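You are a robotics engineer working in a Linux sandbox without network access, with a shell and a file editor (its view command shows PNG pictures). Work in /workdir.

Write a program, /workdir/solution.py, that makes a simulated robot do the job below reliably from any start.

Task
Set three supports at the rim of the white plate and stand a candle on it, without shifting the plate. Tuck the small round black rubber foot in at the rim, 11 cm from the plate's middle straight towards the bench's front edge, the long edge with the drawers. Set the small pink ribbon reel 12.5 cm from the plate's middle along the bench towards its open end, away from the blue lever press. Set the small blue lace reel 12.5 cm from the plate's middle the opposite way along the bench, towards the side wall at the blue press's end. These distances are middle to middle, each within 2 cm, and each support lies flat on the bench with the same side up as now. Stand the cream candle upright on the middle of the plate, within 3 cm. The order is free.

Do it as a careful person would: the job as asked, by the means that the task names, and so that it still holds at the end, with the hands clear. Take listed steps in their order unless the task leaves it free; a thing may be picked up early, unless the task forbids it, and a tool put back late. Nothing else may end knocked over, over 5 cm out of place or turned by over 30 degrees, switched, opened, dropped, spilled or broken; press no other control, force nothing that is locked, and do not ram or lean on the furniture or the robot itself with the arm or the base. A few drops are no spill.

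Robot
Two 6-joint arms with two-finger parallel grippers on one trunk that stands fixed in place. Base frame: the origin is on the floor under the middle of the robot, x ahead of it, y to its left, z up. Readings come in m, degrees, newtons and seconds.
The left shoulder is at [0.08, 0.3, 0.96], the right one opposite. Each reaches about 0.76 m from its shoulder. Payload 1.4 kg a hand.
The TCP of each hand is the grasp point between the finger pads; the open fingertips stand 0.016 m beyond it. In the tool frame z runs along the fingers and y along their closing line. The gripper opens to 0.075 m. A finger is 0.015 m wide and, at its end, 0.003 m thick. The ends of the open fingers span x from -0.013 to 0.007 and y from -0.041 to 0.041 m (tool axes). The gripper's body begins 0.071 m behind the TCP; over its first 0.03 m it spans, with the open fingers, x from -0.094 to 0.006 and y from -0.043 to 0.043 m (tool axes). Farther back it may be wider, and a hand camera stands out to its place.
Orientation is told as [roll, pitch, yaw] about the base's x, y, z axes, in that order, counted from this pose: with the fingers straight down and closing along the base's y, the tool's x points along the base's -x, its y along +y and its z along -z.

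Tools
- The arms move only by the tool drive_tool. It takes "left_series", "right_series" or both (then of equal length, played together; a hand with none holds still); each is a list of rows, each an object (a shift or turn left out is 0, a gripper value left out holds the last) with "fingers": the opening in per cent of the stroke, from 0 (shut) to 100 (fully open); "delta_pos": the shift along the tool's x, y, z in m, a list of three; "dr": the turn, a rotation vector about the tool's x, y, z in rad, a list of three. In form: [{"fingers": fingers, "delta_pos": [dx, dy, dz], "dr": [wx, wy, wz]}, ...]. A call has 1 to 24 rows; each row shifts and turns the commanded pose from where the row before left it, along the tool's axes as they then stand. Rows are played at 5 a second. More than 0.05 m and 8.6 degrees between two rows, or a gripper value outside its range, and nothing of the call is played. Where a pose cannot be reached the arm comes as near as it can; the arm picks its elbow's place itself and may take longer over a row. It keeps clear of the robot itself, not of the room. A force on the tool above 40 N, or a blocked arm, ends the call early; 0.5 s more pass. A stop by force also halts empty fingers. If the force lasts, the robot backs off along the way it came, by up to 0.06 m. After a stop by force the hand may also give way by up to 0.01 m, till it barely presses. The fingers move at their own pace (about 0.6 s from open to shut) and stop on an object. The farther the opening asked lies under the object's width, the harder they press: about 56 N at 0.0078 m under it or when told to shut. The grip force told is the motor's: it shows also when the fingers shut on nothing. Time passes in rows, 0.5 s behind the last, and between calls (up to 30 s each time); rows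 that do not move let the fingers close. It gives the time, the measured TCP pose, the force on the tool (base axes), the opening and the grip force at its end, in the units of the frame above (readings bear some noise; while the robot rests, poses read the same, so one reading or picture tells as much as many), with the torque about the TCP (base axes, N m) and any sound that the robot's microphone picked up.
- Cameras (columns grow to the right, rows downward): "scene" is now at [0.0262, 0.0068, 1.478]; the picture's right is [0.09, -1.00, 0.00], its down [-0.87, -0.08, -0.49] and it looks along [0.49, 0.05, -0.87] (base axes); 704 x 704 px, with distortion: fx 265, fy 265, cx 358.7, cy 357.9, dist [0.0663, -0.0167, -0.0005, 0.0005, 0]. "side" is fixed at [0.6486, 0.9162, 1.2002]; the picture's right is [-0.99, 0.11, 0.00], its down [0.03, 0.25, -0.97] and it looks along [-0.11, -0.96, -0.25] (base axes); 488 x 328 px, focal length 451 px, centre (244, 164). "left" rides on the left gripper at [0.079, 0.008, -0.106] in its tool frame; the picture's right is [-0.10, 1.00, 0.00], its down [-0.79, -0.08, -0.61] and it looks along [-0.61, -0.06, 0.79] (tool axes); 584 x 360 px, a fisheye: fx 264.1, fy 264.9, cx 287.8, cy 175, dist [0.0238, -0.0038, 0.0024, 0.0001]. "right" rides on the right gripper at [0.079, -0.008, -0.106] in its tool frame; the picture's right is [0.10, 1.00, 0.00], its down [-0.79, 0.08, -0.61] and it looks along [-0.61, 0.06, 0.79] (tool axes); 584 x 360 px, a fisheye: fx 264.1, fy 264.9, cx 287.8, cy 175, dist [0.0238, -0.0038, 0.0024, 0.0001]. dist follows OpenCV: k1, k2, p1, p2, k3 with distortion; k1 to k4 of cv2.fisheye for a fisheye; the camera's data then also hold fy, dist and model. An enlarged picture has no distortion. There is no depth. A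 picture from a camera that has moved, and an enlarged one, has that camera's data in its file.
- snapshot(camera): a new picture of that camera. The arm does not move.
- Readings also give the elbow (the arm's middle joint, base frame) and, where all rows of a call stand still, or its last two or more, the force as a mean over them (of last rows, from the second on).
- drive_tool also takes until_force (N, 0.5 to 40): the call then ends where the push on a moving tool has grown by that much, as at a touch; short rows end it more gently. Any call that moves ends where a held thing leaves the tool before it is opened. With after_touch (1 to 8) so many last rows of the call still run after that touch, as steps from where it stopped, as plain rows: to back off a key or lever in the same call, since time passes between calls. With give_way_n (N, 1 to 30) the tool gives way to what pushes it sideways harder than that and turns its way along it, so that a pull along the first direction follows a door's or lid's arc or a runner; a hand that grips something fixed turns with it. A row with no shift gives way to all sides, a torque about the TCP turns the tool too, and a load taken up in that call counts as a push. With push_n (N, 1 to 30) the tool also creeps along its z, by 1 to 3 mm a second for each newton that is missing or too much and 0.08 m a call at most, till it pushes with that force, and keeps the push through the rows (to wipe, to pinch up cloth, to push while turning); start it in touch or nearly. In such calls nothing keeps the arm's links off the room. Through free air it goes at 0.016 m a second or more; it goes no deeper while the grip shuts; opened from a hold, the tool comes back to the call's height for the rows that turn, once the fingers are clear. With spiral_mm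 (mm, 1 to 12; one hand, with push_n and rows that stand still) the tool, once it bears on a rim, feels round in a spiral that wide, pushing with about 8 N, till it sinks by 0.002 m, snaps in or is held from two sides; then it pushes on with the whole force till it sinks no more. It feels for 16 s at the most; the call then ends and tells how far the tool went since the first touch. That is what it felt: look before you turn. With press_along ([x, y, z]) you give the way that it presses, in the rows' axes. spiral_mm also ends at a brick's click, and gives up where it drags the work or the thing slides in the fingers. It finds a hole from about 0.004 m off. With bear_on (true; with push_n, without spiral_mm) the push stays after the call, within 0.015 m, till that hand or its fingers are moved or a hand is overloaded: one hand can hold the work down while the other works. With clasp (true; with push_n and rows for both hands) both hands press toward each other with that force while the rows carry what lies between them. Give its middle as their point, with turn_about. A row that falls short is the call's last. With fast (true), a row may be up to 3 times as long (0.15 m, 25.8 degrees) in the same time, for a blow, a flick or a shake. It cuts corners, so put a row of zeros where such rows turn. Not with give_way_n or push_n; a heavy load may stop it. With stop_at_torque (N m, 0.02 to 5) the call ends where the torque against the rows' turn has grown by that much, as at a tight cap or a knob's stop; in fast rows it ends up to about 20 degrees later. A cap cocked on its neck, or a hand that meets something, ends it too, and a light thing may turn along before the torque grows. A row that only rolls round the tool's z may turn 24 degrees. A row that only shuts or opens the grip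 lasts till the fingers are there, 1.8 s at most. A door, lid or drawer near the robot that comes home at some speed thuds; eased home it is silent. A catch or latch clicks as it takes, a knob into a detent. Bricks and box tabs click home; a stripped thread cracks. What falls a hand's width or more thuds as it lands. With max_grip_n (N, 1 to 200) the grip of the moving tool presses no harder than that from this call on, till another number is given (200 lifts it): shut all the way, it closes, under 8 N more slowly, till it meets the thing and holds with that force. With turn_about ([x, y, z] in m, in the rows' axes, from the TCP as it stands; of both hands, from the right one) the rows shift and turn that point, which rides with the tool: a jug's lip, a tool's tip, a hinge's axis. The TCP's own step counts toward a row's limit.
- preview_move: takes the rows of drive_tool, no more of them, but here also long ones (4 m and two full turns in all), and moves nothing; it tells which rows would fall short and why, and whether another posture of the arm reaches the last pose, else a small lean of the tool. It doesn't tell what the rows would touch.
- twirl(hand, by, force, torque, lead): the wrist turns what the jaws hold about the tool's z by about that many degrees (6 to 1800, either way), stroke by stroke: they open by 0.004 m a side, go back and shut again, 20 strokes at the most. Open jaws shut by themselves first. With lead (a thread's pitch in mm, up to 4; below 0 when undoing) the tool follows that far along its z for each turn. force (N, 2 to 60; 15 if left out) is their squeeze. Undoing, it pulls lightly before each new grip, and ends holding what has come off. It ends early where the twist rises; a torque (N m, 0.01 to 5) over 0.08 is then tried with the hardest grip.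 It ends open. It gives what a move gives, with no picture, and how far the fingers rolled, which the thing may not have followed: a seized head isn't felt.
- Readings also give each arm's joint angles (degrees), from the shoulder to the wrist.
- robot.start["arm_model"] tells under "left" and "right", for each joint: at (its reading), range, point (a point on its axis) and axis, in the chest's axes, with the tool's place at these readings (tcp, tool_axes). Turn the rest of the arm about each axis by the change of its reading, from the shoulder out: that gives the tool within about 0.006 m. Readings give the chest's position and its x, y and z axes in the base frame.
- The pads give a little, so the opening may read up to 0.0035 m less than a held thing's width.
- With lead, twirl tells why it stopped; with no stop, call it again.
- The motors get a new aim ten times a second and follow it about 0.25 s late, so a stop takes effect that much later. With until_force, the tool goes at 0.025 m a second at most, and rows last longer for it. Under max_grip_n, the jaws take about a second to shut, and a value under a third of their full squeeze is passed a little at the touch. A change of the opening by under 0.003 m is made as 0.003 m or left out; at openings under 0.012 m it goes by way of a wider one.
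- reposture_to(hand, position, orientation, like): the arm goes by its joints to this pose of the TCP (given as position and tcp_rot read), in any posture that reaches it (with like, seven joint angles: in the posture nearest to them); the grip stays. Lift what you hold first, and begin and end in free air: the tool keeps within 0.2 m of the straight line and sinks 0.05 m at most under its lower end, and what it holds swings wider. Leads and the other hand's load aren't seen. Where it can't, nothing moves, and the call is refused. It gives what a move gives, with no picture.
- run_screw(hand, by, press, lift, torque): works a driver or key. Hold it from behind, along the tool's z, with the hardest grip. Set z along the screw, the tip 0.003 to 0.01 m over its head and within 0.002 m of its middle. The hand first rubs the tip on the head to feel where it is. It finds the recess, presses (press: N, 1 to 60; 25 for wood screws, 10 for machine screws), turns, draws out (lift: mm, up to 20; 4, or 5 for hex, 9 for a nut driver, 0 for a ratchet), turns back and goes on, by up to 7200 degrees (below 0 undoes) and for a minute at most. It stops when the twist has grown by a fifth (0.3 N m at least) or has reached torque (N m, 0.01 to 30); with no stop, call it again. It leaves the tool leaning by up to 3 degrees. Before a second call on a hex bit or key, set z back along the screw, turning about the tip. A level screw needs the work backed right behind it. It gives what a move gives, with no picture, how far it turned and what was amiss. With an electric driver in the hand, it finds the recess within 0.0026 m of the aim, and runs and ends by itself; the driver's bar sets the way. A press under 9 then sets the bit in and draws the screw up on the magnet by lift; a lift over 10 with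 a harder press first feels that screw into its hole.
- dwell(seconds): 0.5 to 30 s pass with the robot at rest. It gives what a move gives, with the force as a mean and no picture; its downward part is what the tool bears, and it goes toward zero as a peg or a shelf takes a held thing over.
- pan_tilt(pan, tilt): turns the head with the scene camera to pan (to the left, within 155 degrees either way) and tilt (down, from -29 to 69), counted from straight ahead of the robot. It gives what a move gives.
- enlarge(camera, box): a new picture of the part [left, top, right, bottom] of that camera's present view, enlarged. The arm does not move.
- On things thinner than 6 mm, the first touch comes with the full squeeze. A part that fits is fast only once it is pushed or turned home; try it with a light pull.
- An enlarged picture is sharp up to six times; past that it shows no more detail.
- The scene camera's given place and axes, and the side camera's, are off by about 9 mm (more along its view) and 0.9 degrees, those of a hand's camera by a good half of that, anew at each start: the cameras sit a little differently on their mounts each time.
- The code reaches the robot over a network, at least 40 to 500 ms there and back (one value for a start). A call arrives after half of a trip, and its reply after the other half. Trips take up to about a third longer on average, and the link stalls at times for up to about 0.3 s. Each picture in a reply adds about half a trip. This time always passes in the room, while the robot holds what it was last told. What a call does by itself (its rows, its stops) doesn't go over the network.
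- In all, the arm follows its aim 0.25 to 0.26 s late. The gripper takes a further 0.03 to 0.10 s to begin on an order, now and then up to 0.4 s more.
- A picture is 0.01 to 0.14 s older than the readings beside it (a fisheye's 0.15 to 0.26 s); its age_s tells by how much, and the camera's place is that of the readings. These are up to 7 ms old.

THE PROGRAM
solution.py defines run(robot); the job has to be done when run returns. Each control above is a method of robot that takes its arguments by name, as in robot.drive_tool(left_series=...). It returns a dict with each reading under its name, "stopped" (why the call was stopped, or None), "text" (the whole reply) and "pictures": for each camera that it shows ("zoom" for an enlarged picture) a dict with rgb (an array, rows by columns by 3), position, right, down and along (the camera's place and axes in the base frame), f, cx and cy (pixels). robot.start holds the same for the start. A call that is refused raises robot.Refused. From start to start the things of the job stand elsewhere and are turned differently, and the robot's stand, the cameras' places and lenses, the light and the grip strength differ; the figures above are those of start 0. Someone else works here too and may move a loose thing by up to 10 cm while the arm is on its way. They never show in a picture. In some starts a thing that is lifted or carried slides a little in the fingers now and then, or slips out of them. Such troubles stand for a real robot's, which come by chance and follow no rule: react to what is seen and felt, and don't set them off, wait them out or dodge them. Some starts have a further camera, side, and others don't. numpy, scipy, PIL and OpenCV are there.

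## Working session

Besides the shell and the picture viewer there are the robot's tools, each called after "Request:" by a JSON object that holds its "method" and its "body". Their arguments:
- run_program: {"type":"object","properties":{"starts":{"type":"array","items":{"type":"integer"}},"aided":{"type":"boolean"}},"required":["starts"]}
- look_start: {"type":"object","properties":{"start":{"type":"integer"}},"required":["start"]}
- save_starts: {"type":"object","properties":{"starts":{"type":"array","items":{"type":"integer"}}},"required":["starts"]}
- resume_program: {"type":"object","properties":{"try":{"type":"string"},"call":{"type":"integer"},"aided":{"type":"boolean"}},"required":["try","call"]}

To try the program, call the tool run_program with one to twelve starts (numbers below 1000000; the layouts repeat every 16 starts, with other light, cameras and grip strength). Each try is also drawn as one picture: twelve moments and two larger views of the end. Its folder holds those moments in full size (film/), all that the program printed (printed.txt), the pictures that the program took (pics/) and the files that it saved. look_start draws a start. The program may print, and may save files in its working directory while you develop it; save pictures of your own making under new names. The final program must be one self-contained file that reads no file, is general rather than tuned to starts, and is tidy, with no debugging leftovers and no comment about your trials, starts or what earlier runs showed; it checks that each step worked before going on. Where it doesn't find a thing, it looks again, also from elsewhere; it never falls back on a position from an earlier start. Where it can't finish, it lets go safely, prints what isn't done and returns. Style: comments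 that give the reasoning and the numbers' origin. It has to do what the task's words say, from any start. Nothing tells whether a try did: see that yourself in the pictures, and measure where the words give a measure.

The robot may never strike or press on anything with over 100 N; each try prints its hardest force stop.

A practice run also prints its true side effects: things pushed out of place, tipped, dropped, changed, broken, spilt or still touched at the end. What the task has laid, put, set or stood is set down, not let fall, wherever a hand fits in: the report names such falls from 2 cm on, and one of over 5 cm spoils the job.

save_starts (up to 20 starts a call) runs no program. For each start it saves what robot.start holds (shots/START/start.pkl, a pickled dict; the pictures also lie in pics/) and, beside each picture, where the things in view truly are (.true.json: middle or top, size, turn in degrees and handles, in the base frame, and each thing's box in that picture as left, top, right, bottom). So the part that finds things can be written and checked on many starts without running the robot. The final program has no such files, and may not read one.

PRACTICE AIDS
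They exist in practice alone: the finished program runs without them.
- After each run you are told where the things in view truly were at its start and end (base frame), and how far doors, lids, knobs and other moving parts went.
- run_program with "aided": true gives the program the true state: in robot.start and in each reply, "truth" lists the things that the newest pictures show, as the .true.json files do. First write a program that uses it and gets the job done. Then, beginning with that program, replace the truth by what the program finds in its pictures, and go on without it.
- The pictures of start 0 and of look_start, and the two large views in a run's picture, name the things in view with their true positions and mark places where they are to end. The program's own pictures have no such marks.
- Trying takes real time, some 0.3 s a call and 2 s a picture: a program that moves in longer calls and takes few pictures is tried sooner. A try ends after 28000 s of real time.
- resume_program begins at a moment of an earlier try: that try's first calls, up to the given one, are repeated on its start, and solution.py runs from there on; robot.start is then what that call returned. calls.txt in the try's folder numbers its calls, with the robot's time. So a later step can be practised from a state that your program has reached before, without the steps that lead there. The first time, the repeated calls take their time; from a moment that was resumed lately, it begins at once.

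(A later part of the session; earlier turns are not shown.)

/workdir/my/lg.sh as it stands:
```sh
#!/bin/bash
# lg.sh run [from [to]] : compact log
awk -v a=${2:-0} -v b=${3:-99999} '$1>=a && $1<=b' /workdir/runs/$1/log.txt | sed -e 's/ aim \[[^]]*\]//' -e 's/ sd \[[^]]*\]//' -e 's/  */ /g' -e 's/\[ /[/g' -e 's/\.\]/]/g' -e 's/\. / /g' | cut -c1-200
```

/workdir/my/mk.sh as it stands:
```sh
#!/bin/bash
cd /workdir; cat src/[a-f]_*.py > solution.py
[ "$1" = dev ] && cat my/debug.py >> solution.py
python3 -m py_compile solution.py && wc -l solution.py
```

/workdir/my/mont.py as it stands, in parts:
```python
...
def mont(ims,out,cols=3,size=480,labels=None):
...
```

```bash
cd /workdir && cat src/f_job.py; cat my/debug.py my/drop.py; ls runs | tail -20
```

```text
# ------------------------------------------------------------------------------------- the job

class Job:
    ROUNDS = 16     # four do it if all goes well

    def __init__(self, robot):
        self.robot, self.bench = robot, Bench(robot)
        self.arms = [Arm(robot, self.bench, side) for side in ("left", "right")]

    def clear_view(self):
        """The hands start down among the things: straight up, then in, and only then aside."""
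        for arm in self.arms:
            up = shifted(arm.pose, UP * max(1.0 - arm.place[2], 0))     # an upright hand's limit
            arm.move(up, step=0.025)
            arm.move(np.r_[up[0] - 0.05, up[1], 1.04, up[3], 20], arm.parked)

    def sight_plate(self, arm, radius=None, span=0.03):
        plate = self.bench.at[PLATE]
        found = measure(arm.look(plate, radius), PLATE, plate, span=span, rise=0.8 * span)
        return bool(found) and arm.correct(PLATE, plate, found)

    def calibrate(self, arm, aside):
        """Holds the hand high, facing the plate, to see its fingertips and how it truly lies."""
        plate = self.bench.at[PLATE]
        out = min(0.4, apart(plate, arm.shoulder) - 0.2) * unit((plate - arm.shoulder) * FLAT)
        arm.calibrate(np.r_[(arm.shoulder + out)[:2], 1.02, arm.bearing(plate) + aside, 22])
        if not self.sight_plate(arm, radius=0.17, span=0.06):
            raise Setback(f"the {arm.side} hand did not see the plate")
        arm.calibrated = True
        arm.park()

    def scout(self, arm):
        """Looks down on the bench with a hand's camera, for what the head did not find."""
        for heading in (-45, 0, 45):
            ahead = attitude(np.array([0, 0, 0, heading, 90]))[:, 2]
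            arm.move(np.r_[(arm.shoulder + 0.33 * ahead)[:2], 1.03, heading, 20])
            view = arm.look(arm.place + 0.1 * ahead)
            for name in GOALS:
                if name not in self.bench.at:
                    self.bench.find(name, [view])
        arm.park()
        self.bench.map_clutter()

    def rehearse(self, plan):
        """Measures the arm against the plate with the empty hand held over the place. Later the
        hand is too low, and too full, to see the plate well."""
        pose = tool_pose(plan.end.stance, usual_hold(plan.name, plan.end.stance[4]))
        pose = backed_off(pose, 0.11 if plan.name == CANDLE else 0.05)
        pose[4] = min(pose[4], 44)      # tilted any more, the camera would look over the plate
        plan.arm.move(plan.arm.aloft(pose))
        self.sight_plate(plan.arm)

    def pick(self, arm, name, choice):
        """Closes in along the fingers, looking and correcting on the way, and grips the thing."""
        base = self.bench.at[name]
        pose = tool_pose(choice.stance, usual_hold(name, choice.stance[4]))
        backs = (0.11, 0.05, 0) if name == CANDLE else (0.08, 0.035, 0)
        arm.settle(arm.aloft(backed_off(pose, backs[0])), within=0.008)
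        for back, step, span in zip(backs, (0.02, 0.012, 0.01), (0.03, 0.01, 0.008)):
            arm.settle(backed_off(pose, back), within=0.0015 + 0.03 * back, step=step)
            view = arm.look(base, None if name == CANDLE else 0.07)
            found = measure(view, name, base, span=span, rise=0.7 * span)
            if not (found and arm.correct(name, base, found)):
                raise Setback(f"the {name} is not where it was")
        arm.settle(pose, within=0.0015)
        # 15 N holds any of them many times over (the candle weighs under 2 N) and dents nothing.
        arm.drive([{"fingers": 0}] + [{}] * 4, max_grip_n=25 if name == CANDLE else 15)
        if not arm.grips(name):
            raise Setback(f"the fingers missed the {name}")
        hold = (base - arm.place) @ arm.axes * [1, 0, 1]    # closing has centred it
        return Grip(name, hold, arm.pose[4])

    @staticmethod
    def inspect(arm, grip):
        """The grip as it is now. Only the long candle can slide or swing far enough to matter."""
        if not arm.grips(grip.name):
            raise Setback(f"the {grip.name} slipped out")
        if grip.name != CANDLE:
            return grip
        base, upright = arm.place + arm.axes @ grip.hold, attitude(np.r_[0, 0, 0, 0, grip.tilt])[2]
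        view, axis = arm.look(base), arm.axes @ upright
        found = fit(view, view.likeness(CANDLE), CANDLE, base, axis)
        if found.agree < 0.9:       # only then search, since the hand's shadow can mimic its top
            found = measure(view, CANDLE, base, axis, span=0.012, rise=0.025)
        if not found or abs((found.base - arm.place) @ arm.axes[:, 1]) > 0.004:
            return grip     # not between the pads, so a false find
        hold, axis = (found.base - arm.place) @ arm.axes, found.axis @ arm.axes
        tilt = np.degrees(np.arctan2(-axis[0], -axis[2]))
        if abs(tilt - grip.tilt) > 5:       # a smaller lean rights itself on being set down
            return Grip(CANDLE, hold, tilt)
        return grip._replace(hold=hold) if np.linalg.norm(hold - grip.hold) > 0.004 else grip

    def carry(self, plan, grip):
        """Carries the thing to just over its place, planning anew if it slides or the plate is
        moved. If there is no way on, it goes back to where it came from."""
        arm, bench, trail = plan.arm, self.bench, []
        try:
            arm.lift(0.008)
            for _ in range(6):
                for detour in (plan.detour, True):
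                    end = places(arm, bench, grip.name, np.r_[grip.tilt], grip.hold[None], detour)[0]
                    if end.cost < TOO_COSTLY:
                        break
                else:
                    break
                start = np.r_[arm.place + arm.axes @ grip.hold, arm.pose[3], grip.tilt]
                for stance in plan_route(arm, bench, grip, start, end.stance):
                    arm.settle(tool_pose(stance, grip.hold), within=0.004, step=0.015)
                    trail.append(stance)
                    before, grip = grip, self.inspect(arm, grip)
                    if bench.plate_moved() or grip is not before:
                        break
                else:
                    return end, grip
        except Setback:
            if not arm.grips(grip.name):
                raise
        back = [np.r_[stance[:4], grip.tilt] for stance in [*trail[::-1], plan.pick.stance]]
        for stance in back[:-1]:
            arm.move(tool_pose(stance, grip.hold), step=0.015)
        return plan.pick._replace(stance=back[-1]), grip

    @staticmethod
    def set_down(arm, end, grip):
        """Lowers the thing till it stands, lets go and backs away along the fingers."""
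        pose = tool_pose(end.stance, grip.hold)
        arm.settle(shifted(pose, 0.008 * UP), within=0.002, step=0.008)
        arm.touch_down(pose[:3])
        arm.open_to(end.opening)
        arm.lift(0.005)
        arm.move(backed_off(shifted(pose, 0.005 * UP), 0.08), step=0.015)

    def transfer(self, plan):
        arm = plan.arm
        arm.open_to(plan.pick.opening)
        if not plan.detour:
            self.rehearse(plan)
        arm.snags.append(plan.pick.stance)
        grip = self.pick(arm, plan.name, plan.pick)
        arm.snags.pop()
        self.set_down(arm, *self.carry(plan, grip))
        arm.park()

    def get_clear(self):
        """Brings the hands out, each as well as it can, with less trust in their estimates."""
        for arm in self.arms:
            arm.loosen(0.4)     # turning the head also shifts the map, by some 5 mm
            if apart(arm.place, arm.parked) > 0.05:
                with suppress(Setback):
                    arm.open_to(arm.width + 0.012)
                    arm.lift(0.005)
                    arm.move(backed_off(arm.pose, 0.06), step=0.015)
                with suppress(Setback):
                    arm.move(arm.aloft(arm.pose))
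                with suppress(Setback):
                    arm.move(arm.parked)

    def undone(self):
        """The things not seen well within their tolerance; 4 mm of it is kept for the map's error."""
        bench = self.bench
        return [name for name, (_, tolerance) in GOALS.items() if name not in bench.at
                or apart(bench.at[name], bench.goal(name)) > tolerance - 0.004]

    def next_plan(self):
        """The first plan that is easy, else the least hard, since each move may make room."""
        plans = []
        for name in self.undone():
            if name in self.bench.at:
                plans.append(plan_for(self.arms, self.bench, name))
                if plans[-1].cost < 20:
                    break
        plan = min(plans, key=lambda plan: plan.cost, default=None)
        if plan is None or plan.cost > 2 * TOO_COSTLY:
            raise Setback(f"no way found to move the {' or the '.join(self.undone())}")
        return plan

    def run(self):
        with suppress(Setback):
            self.clear_view()
        setbacks = 0
        for rounds_left in range(self.ROUNDS, -1, -1):
            aside = (0, 12, -12)[setbacks % 3]      # after a setback, look from another angle
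            try:
                self.bench.survey(aside)
                if not self.undone() or not rounds_left:
                    break
                for arm in self.arms:
                    if not arm.calibrated:
                        self.calibrate(arm, aside)
                for arm in self.arms:
                    if len(self.bench.at) < len(SHAPES):
                        self.scout(arm)
                if not self.undone():
                    break
                self.transfer(self.next_plan())
            except (Setback, self.robot.Refused) as setback:
                print(f"Setback: {setback}.")
                setbacks += 1
                self.get_clear()
        for name in self.undone():
            print(f"Not done: the {name} is not seen in its place.")


def run(robot):
    Job(robot).run()


# ======== development hooks
import pickle, time, traceback
LOG=[]; TXT=[]; CLOCK=[0]
np.set_printoptions(suppress=True,linewidth=200,precision=1)
def say(*a): TXT.append('%6.1f '%CLOCK[0]+' '.join(str(x) for x in a))
class Spy:
    def __init__(s,r): s._r=r; s.start=r.start; s.Refused=r.Refused; s.n=0; s.truth={}
    def __getattr__(s,n):
        def f(**k):
            r=getattr(s._r,n)(**k); s.n+=1; CLOCK[0]=r.get('clock',CLOCK[0])
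            for t in r.get('truth',[]):
                if 'centre' in t: s.truth[t['name']]=t
            if r.get('stopped') or 'reach' in r['text'] or 'ound' in r['text'].replace('ound the',''): say('!!',s.n,n,r.get('stopped'),[l[:200] for l in r['text'].split('\n') if 'reach' in l or 'ound' in l])
            LOG.append((s.n,n,k,r)); return r
        return f
SPY=[None]; SEEN=[]
def wrap(owner,name):
    old=getattr(owner,name) if not isinstance(owner,dict) else owner[name]
    def deco(new):
        f=lambda *a,**k:new(old,*a,**k)
        if isinstance(owner,dict): owner[name]=f
        else: setattr(owner,name,f)
    return deco
G=globals()
@wrap(Arm,'move')
def _(old,s,*p,**k):
    old(s,*p,**k)
    pl,ax=s.as_read(p[-1]); r=LOG[-1][3]
    say('  #%d mv'%SPY[0].n,s.side[0],(p[-1][:3]*1000).round(),p[-1][3:].round(),'err',(s.read_place-pl)*1000,np.degrees(Rotation.from_matrix(s.read_axes@ax.T).as_rotvec()),'aim',np.degrees(Rotation.from_matrix(s.aim@s.read_axes.T).as_rotvec()),'F',r[s.side+'_wrist_force'],'w %.1f'%(s.width*1000),'st %.1f'%s.strain(p[-1]))
@wrap(Arm,'nudge')
def _(old,s,over,rise):
    z=s.place[2]; old(s,over,rise); say('  #%d mv nudge %.0f'%(SPY[0].n,rise*1000),'dz %.1f'%((s.place[2]-z)*1000),'off',(s.place-over)*1000,'Fz',LOG[-1][3][s.side+'_wrist_force'][2],'w %.1f'%(s.width*1000))
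@wrap(Arm,'correct')
def _(old,s,n,b,f):
    ok=old(s,n,b,f); say('  cor',n,ok,'miss',(b-f.base)*1000,np.degrees(np.cross(f.axis,UP)[:2]),'err',(s.place-s.read_place)*1000,'dq',np.degrees(s.offsets[:6]),'sh',s.offsets[6:]*1000); return ok
@wrap(Arm,'calibrate')
def _(old,s,*a):
    TIPS.clear()
    try: old(s,*a)
    finally: say('mount',s.side,s.mount*1000,''.join(TIPS))
TIPS=[]
@wrap(G,'fingertip')
def _(old,*a):
    r=old(*a); TIPS.append('-' if r is None else 'x'); return r
@wrap(G,'search')
def _(old,*a,**k):
    r=old(*a,**k); G['SCORE']=r[1]; return r
@wrap(G,'fit')
def _(old,*a,**k):
    r=old(*a,**k); G['FIT']=r; return r
@wrap(Job,'inspect')
def _(old,s,arm,g):
    G['FIT']=None; G['LOOK']=None; r=old(arm,g); f=G['FIT']
    if f:
        v=LOOK; b=arm.place+arm.axes@g.hold; ax=arm.axes@attitude(np.r_[0,0,0,0,g.tilt])[2]
        say('  #%d insp seen %.2f agree %.2f'%(SPY[0].n,f.seen,f.agree),'d',(f.base-b)*1000,np.degrees(np.cross(ax,f.axis))@arm.axes,'SLID' if r is not g else '')
        SEEN.append(dict(n=SPY[0].n,name='candle',base=b,args=(ax,),kw=dict(span=.012,rise=.025),origin=v.origin,axes=v.axes,blind=np.packbits(v.blind),ok=True,fit=tuple(f),held=True))
    return r
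@wrap(Arm,'look')
def _(old,*a,**k):
    G['LOOK']=old(*a,**k); return G['LOOK']
@wrap(G,'measure')
def _(old,v,n,b,*a,**k):
    G['FIT']=None; r=old(v,n,b,*a,**k); f=G['FIT']
    say('  #%d see'%SPY[0].n,n,'OK' if r else 'NO','score %.2f'%SCORE,*(['seen %.2f agree %.2f'%(f.seen,f.agree),'d',(f.base-b)*1000,'lean',np.degrees(f.axis[:2]),'sd',np.sqrt(np.diag(f.covariance))[:5]*np.r_[[1000]*3,57.3,57.3]] if f else []))
    SEEN.append(dict(n=SPY[0].n,name=n,base=b,args=a,kw=k,origin=v.origin,axes=v.axes,blind=np.packbits(v.blind),ok=bool(r),fit=tuple(f) if f else None)); return r
@wrap(Bench,'survey')
def _(old,s,*a,**k):
    old(s,*a,**k); T={n:np.array(t['centre']) for n,t in SPY[0].truth.items()}; P=s.at[PLATE]
    say('#%d SURVEY'%SPY[0].n,(P[:2]*1000).round(),'ang %.1f'%np.degrees(np.arctan2(-s.front[1],-s.front[0])),*[f"{n[:4]} {((s.at[n]-s.goal(n))[:2]*1000).round() if n in s.at else None}"+(f" e{((s.at[n]-P)-(T[n]-T[PLATE]))[:2]*1000}" if n in T and n in s.at else '') for n in GOALS])
@wrap(G,'plan_for')
def _(old,*a):
    t=time.time(); p=old(*a); say('PLAN',p.name,'%.1f'%p.cost,p.arm and p.arm.side,p.pick and ('pick %.1f'%p.pick.cost,p.pick.stance[3:].round(),round(p.pick.opening,3)),p.end and ('end %.1f'%p.end.cost,p.end.stance[3].round()),'detour' if p.detour else '','%.1fs'%(time.time()-t)); return p
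@wrap(G,'plan_route')
def _(old,arm,b,g,s,e):
    n,h,_t=g; r=old(arm,b,g,s,e); say(' ROUTE hold',h*1000,'end',(e[:3]-b.goal(n))*1000,e[3:].round(),'h %.3f'%(r[0][2]-BENCH),'len %.2f/%.2f'%(2*apart(r[0],r[len(r)//2]),apart(r[0],r[-1])),len(r)); return r
@wrap(Job,'set_down')
def _(old,s,arm,c,g,*a):
    say(' DOWN cost %.1f open %.3f'%(c.cost,c.opening),'hold',g.hold*1000); return old(arm,c,g,*a)
@wrap(Bench,'plate_moved')
def _(old,s):
    r=old(s); say('  #%d pm'%SPY[0].n,r,'%.2f'%SCORE); return r
_print=print
def print(*a): say('PRINT',*a); _print(*a)
@wrap(Job,'get_clear')
def _(old,s,*a):
    say('CLEAR'); return old(s,*a)
_run=run
def run(robot):
    SPY[0]=Spy(robot); t=time.time()
    try: _run(SPY[0])
    except Exception: traceback.print_exc(limit=-3)
    finally:
        say('END calls',SPY[0].n,'real %.0f'%(time.time()-t))
        open('log.txt','w').write('\n'.join(TXT)+'\n'); pickle.dump(dict(log=LOG,seen=SEEN,start=robot.start),open('log.pkl','wb'))
Job.ROUNDS=9

# ---- test: let the candle go at some distance from the plate's middle, on the move
DROP=dict(done=False,stop=STOP)
@wrap(Arm,'settle')
def _(old,s,pose,within,step=.035):
    if not DROP['done'] and step==.015 and .04<s.width<.052:
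        h=int(abs(SPY[0].start['right_position'][1])*1e4+abs(SPY[0].start['left_position'][0])*1e4)
        R=RS[h%len(RS)]; P=s.bench.at[PLATE]
        if apart(pose,P)<R<apart(s.place,P):
            w=np.linspace(s.pose,pose,200); k=np.argmin(abs(apart(w,P)-R)); s.move(w[k],step=.015); DROP['done']=True
            d=unit((pose[:3]-s.place)*FLAT)*.008
            s.drive([{'fingers':100,'delta_pos':(d@s.aim*.3).tolist()}]); print('drop at',R); s.robot.dwell(seconds=3)
            raise Setback('dropped')
    return old(s,pose,within,step)
@wrap(Bench,'survey')
def _(old,s,*a):
    old(s,*a)
    if DROP['done'] and DROP['stop']: raise RuntimeError('stop')
012_start9
013_start16
013_start17
013_start18
013_start19
013_start20
013_start21
013_start22
013_start24
013_start25
013_start26
013_start27
014_start0
014_start1
014_start10
014_start11
014_start2
014_start4
014_start5
014_start8
```

```bash
cd /workdir && my/mk.sh && cp -r src src_014 && ls runs/014_start2 runs/014_start2/pics | head -60; tail -5 runs/014_start2/calls.txt; cat my/see.py; awk 'length>100{print FILENAME": "FNR": "length}' src/*.py
```

```text
1144 solution.py
runs/014_start2:
calls.txt
film
film.png
log.pkl
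log.txt
pics
printed.txt
solution.py

runs/014_start2/pics:
000_left.json
000_left.png
000_right.json
000_right.png
000_scene.json
000_scene.png
000_side.json
000_side.png
007_scene.json
007_scene.png
008_zoom.json
008_zoom.png
009_zoom.json
009_zoom.png
010_zoom.json
010_zoom.png
013_left.json
013_left.png
016_zoom.json
016_zoom.png
020_zoom.json
020_zoom.png
024_zoom.json
024_zoom.png
027_zoom.json
027_zoom.png
028_zoom.json
028_zoom.png
033_right.json
033_right.png
036_zoom.json
036_zoom.png
040_zoom.json
040_zoom.png
044_zoom.json
044_zoom.png
047_zoom.json
047_zoom.png
048_zoom.json
048_zoom.png
054_left.json
054_left.png
058_left.json
058_left.png
061_left.json
061_left.png
065_left.json
065_left.png
075_left.json
85 129.5 s pan_tilt
86 129.9 s snapshot
87 130.6 s enlarge
88 131.2 s enlarge
89 131.8 s enlarge
# usage: see.py run calls... : redraws (and refits with the present code) the sightings
import sys,warnings; sys.path.insert(0,'/workdir/my')
import pickle,numpy as np,cv2
from mont import mont
exec(''.join(open('/workdir/src/'+f).read() for f in('a_head.py','b_vision.py','c_bench.py','d_arm.py')))
np.set_printoptions(suppress=True,linewidth=200,precision=1)
def load(run):
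    D=pickle.load(open(f'/workdir/runs/{run}/log.pkl','rb')); D['pics']={n:list(r['pictures'].values())[0] for n,_,k,r in D['log'] if r.get('pictures')}; return D
class Replay:
    def __init__(s,log): s.log=list(log)
    def pan_tilt(s,**k): pass
    def snapshot(s,**k): return s.log.pop(0)[3]
    enlarge=snapshot
def bench_of(D):
    if 'bench' not in D:
        i=[e[1] for e in D['log']].index('pan_tilt'); D['bench']=Bench(Replay(D['log'][i+1:i+5])); D['bench'].survey()
    return D['bench']
def view_of(D,e):
    p=D['pics'][e['n']]; v=View(p,e['origin'],e['axes']); v.blind=np.unpackbits(e['blind'])[:v.blind.size].reshape(v.blind.shape); return v.balance(bench_of(D).top(e['base']))
def draw(v,im,name,base,axis,col):
    for p in v.project(outline(name,base,axis,v.origin,20)[0]): cv2.circle(im,tuple(int(round(a-.5)) for a in np.clip(p,-9e3,9e3)),1,col,-1)
def picture(v,e,f):
    im=v.picture['rgb'][:,:,::-1].copy(); im[v.blind>0]=im[v.blind>0]*.6+[60,0,0]
    draw(v,im,e['name'],e['base'],e['args'][0] if e['args'] else UP,(0,0,255))
    if f: draw(v,im,e['name'],f[0],f[1],(0,200,0))
    return im
if __name__=='__main__':
    ims=[];lab=[];like='-l' in sys.argv
    for a in sys.argv[1:]:
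        if a=='-l': continue
        if 'start' in a: D=load(a); run=a; continue
        n,_,nm=a.partition(':')
        for e in D['seen']:
            if e['n']==int(n) and e['name'].startswith(nm):
                v=view_of(D,e); f=measure(v,e['name'],e['base'],*e['args'],**e['kw'])
                print(run,n,e['name'],f and ((f.base-e['base'])*1000,np.degrees(f.axis[:2]),round(f.seen,2),round(f.agree,2)))
                ims.append(picture(v,e,f or e['fit'])); lab.append(f'{run[4:]} {n} {e["name"]}')
                if like: ims.append((np.nan_to_num(v.likeness(e['name']),nan=.3)*255).astype(np.uint8)[...,None].repeat(3,-1)); lab.append('')
    mont(ims,'/workdir/my/m.png',2 if len(ims)<5 or like else 3,584 if len(ims)<5 else 480,lab)
src/b_vision.py: 9: 104
src/b_vision.py: 150: 101
src/e_plan.py: 126: 103
src/f_job.py: 101: 101
src/f_job.py: 159: 102
```

```bash
cd /workdir && cat my/mont.py; python3 - <<'E'
import sys; sys.path.insert(0,'my')
from mont import mont
import cv2,glob
ims=[];lab=[]
for s in (1,8,2,4,5,10):
    f=sorted(glob.glob(f'runs/014_start{s}/pics/*_zoom.png'))[-3]
    ims.append(cv2.imread(f)); lab.append(str(s))
mont(ims,'my/m.png',3,520,lab)
E
```

```text
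import sys,cv2,numpy as np
def mont(ims,out,cols=3,size=480,labels=None):
    tiles=[]
    for i,im in enumerate(ims):
        if isinstance(im,str): im=cv2.imread(im)
        k=size/max(im.shape[:2]); im=cv2.resize(im,None,fx=k,fy=k,interpolation=cv2.INTER_AREA if k<1 else cv2.INTER_CUBIC)
        if labels: cv2.putText(im,str(labels[i]),(4,16),0,.5,(0,0,255),1)
        tiles.append(im)
    H=max(t.shape[0] for t in tiles);W=max(t.shape[1] for t in tiles)
    rows=(len(tiles)+cols-1)//cols
    o=np.zeros((rows*H,cols*W,3),np.uint8)
    for i,t in enumerate(tiles): o[i//cols*H:i//cols*H+t.shape[0],i%cols*W:i%cols*W+t.shape[1]]=t
    cv2.imwrite(out,o)
if __name__=='__main__':
    mont(sys.argv[4:],sys.argv[1],int(sys.argv[2]),int(sys.argv[3]),[a.split('/')[-1] for a in sys.argv[4:]])
```

View /workdir/my/m.png

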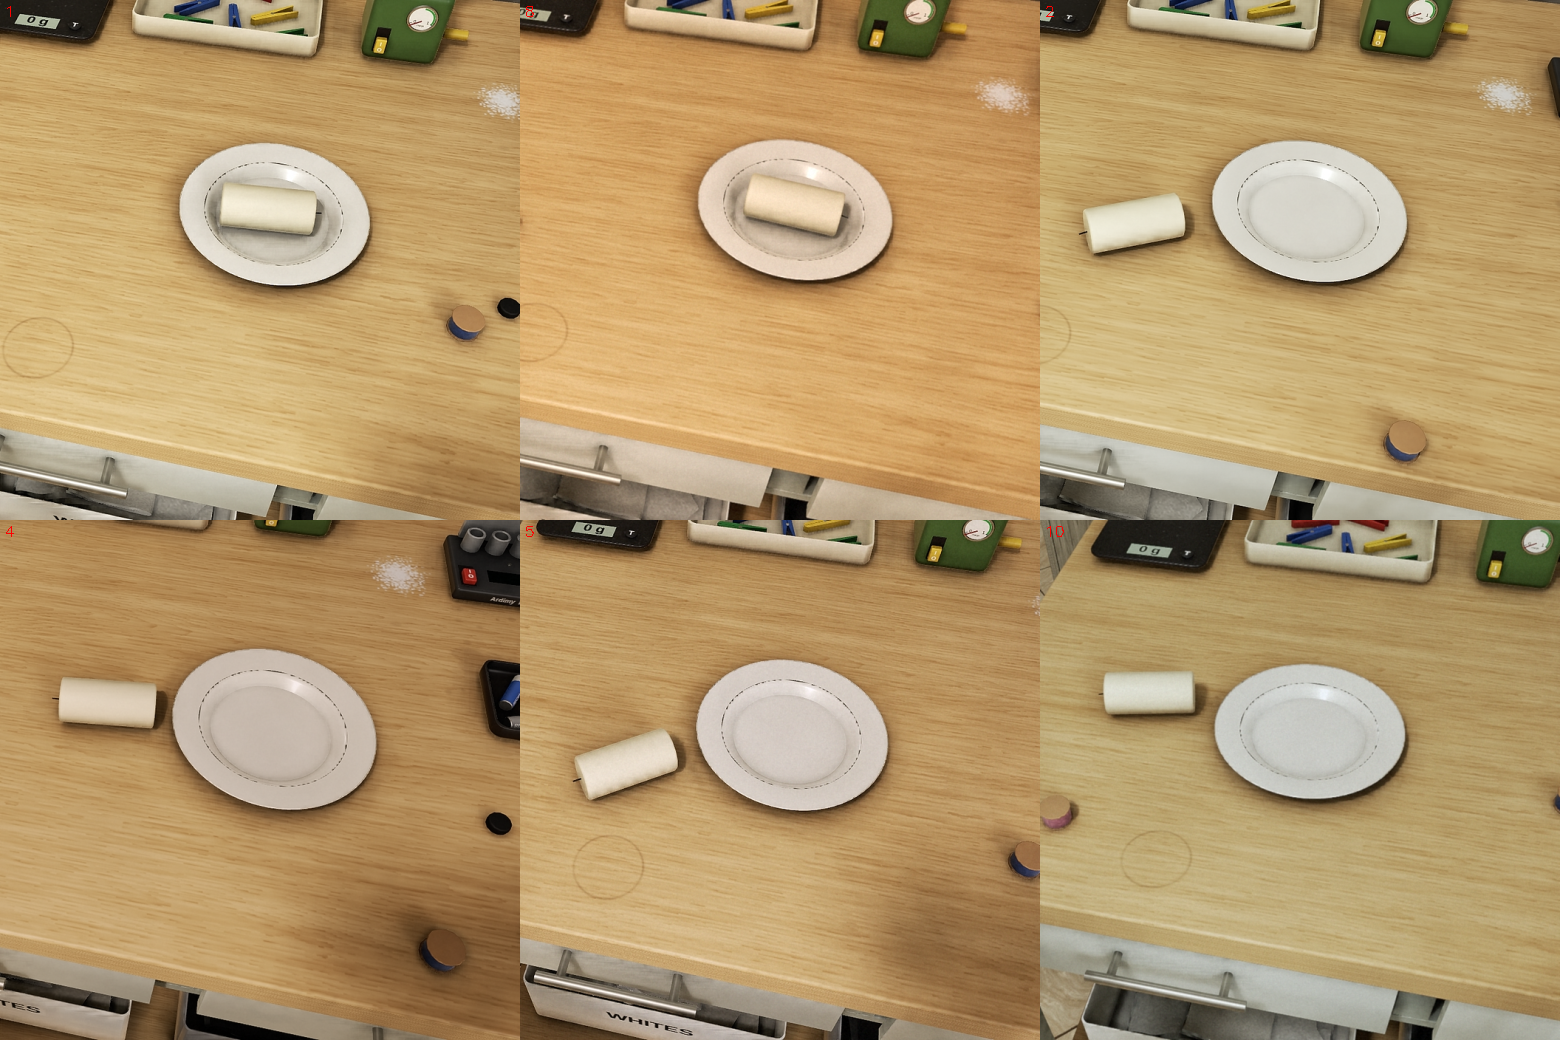

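```bash
cd /workdir && my/mk.sh dev && cat my/sm.sh my/fin.py
```

```text
1242 solution.py
#!/bin/bash
# short summary of runs
for r in "$@"; do echo "== $r"; /workdir/my/lg.sh $r | grep -E 'SURVEY|PLAN|END|!!| NO |cor [a-z ]* False|pm True|PRINT|SLID|mount' | sed -e 's/np.float64//g; s/array//g; s/ang -*0.0 //; s/ e\[[^]]*\]//g' | cut -c1-150; done
# true final errors (aided logs), with the last survey's view
import sys,pickle,re,numpy as np
for run in sys.argv[1:]:
    try: D=pickle.load(open(f'/workdir/runs/{run}/log.pkl','rb'))
    except Exception: continue
    T={}
    for n,fn,k,r in D['log']:
        for t in r.get('truth',[]):
            if 'centre' in t: T[t['name']]=np.array(t['centre'])
    txt=open(f'/workdir/runs/{run}/log.txt').read(); P0=[t for t in D['start']['truth'] if t['name']=='plate'][0]['centre']
    o=[]
    for n,g in(('candle',(0,0)),('ribbon reel',(0,.125)),('lace reel',(0,-.125)),('rubber foot',(-.11,0))):
        d=((T[n]-T['plate'])[:2]-g)*1000; o.append('%s %3.0f,%3.0f=%2.0f'%(n[:4],*d,np.hypot(*d)))
    print(run[4:].ljust(8),' | '.join(o),'plate %.1f'%(np.linalg.norm((T['plate']-P0)[:2])*1000),'aims',[re.sub(r'\s+',',',a.strip()) for a in re.findall(r'ROUTE.*?end \[([^]]*)\]',txt)][-1:],'picks',txt.count('DOWN'))
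```

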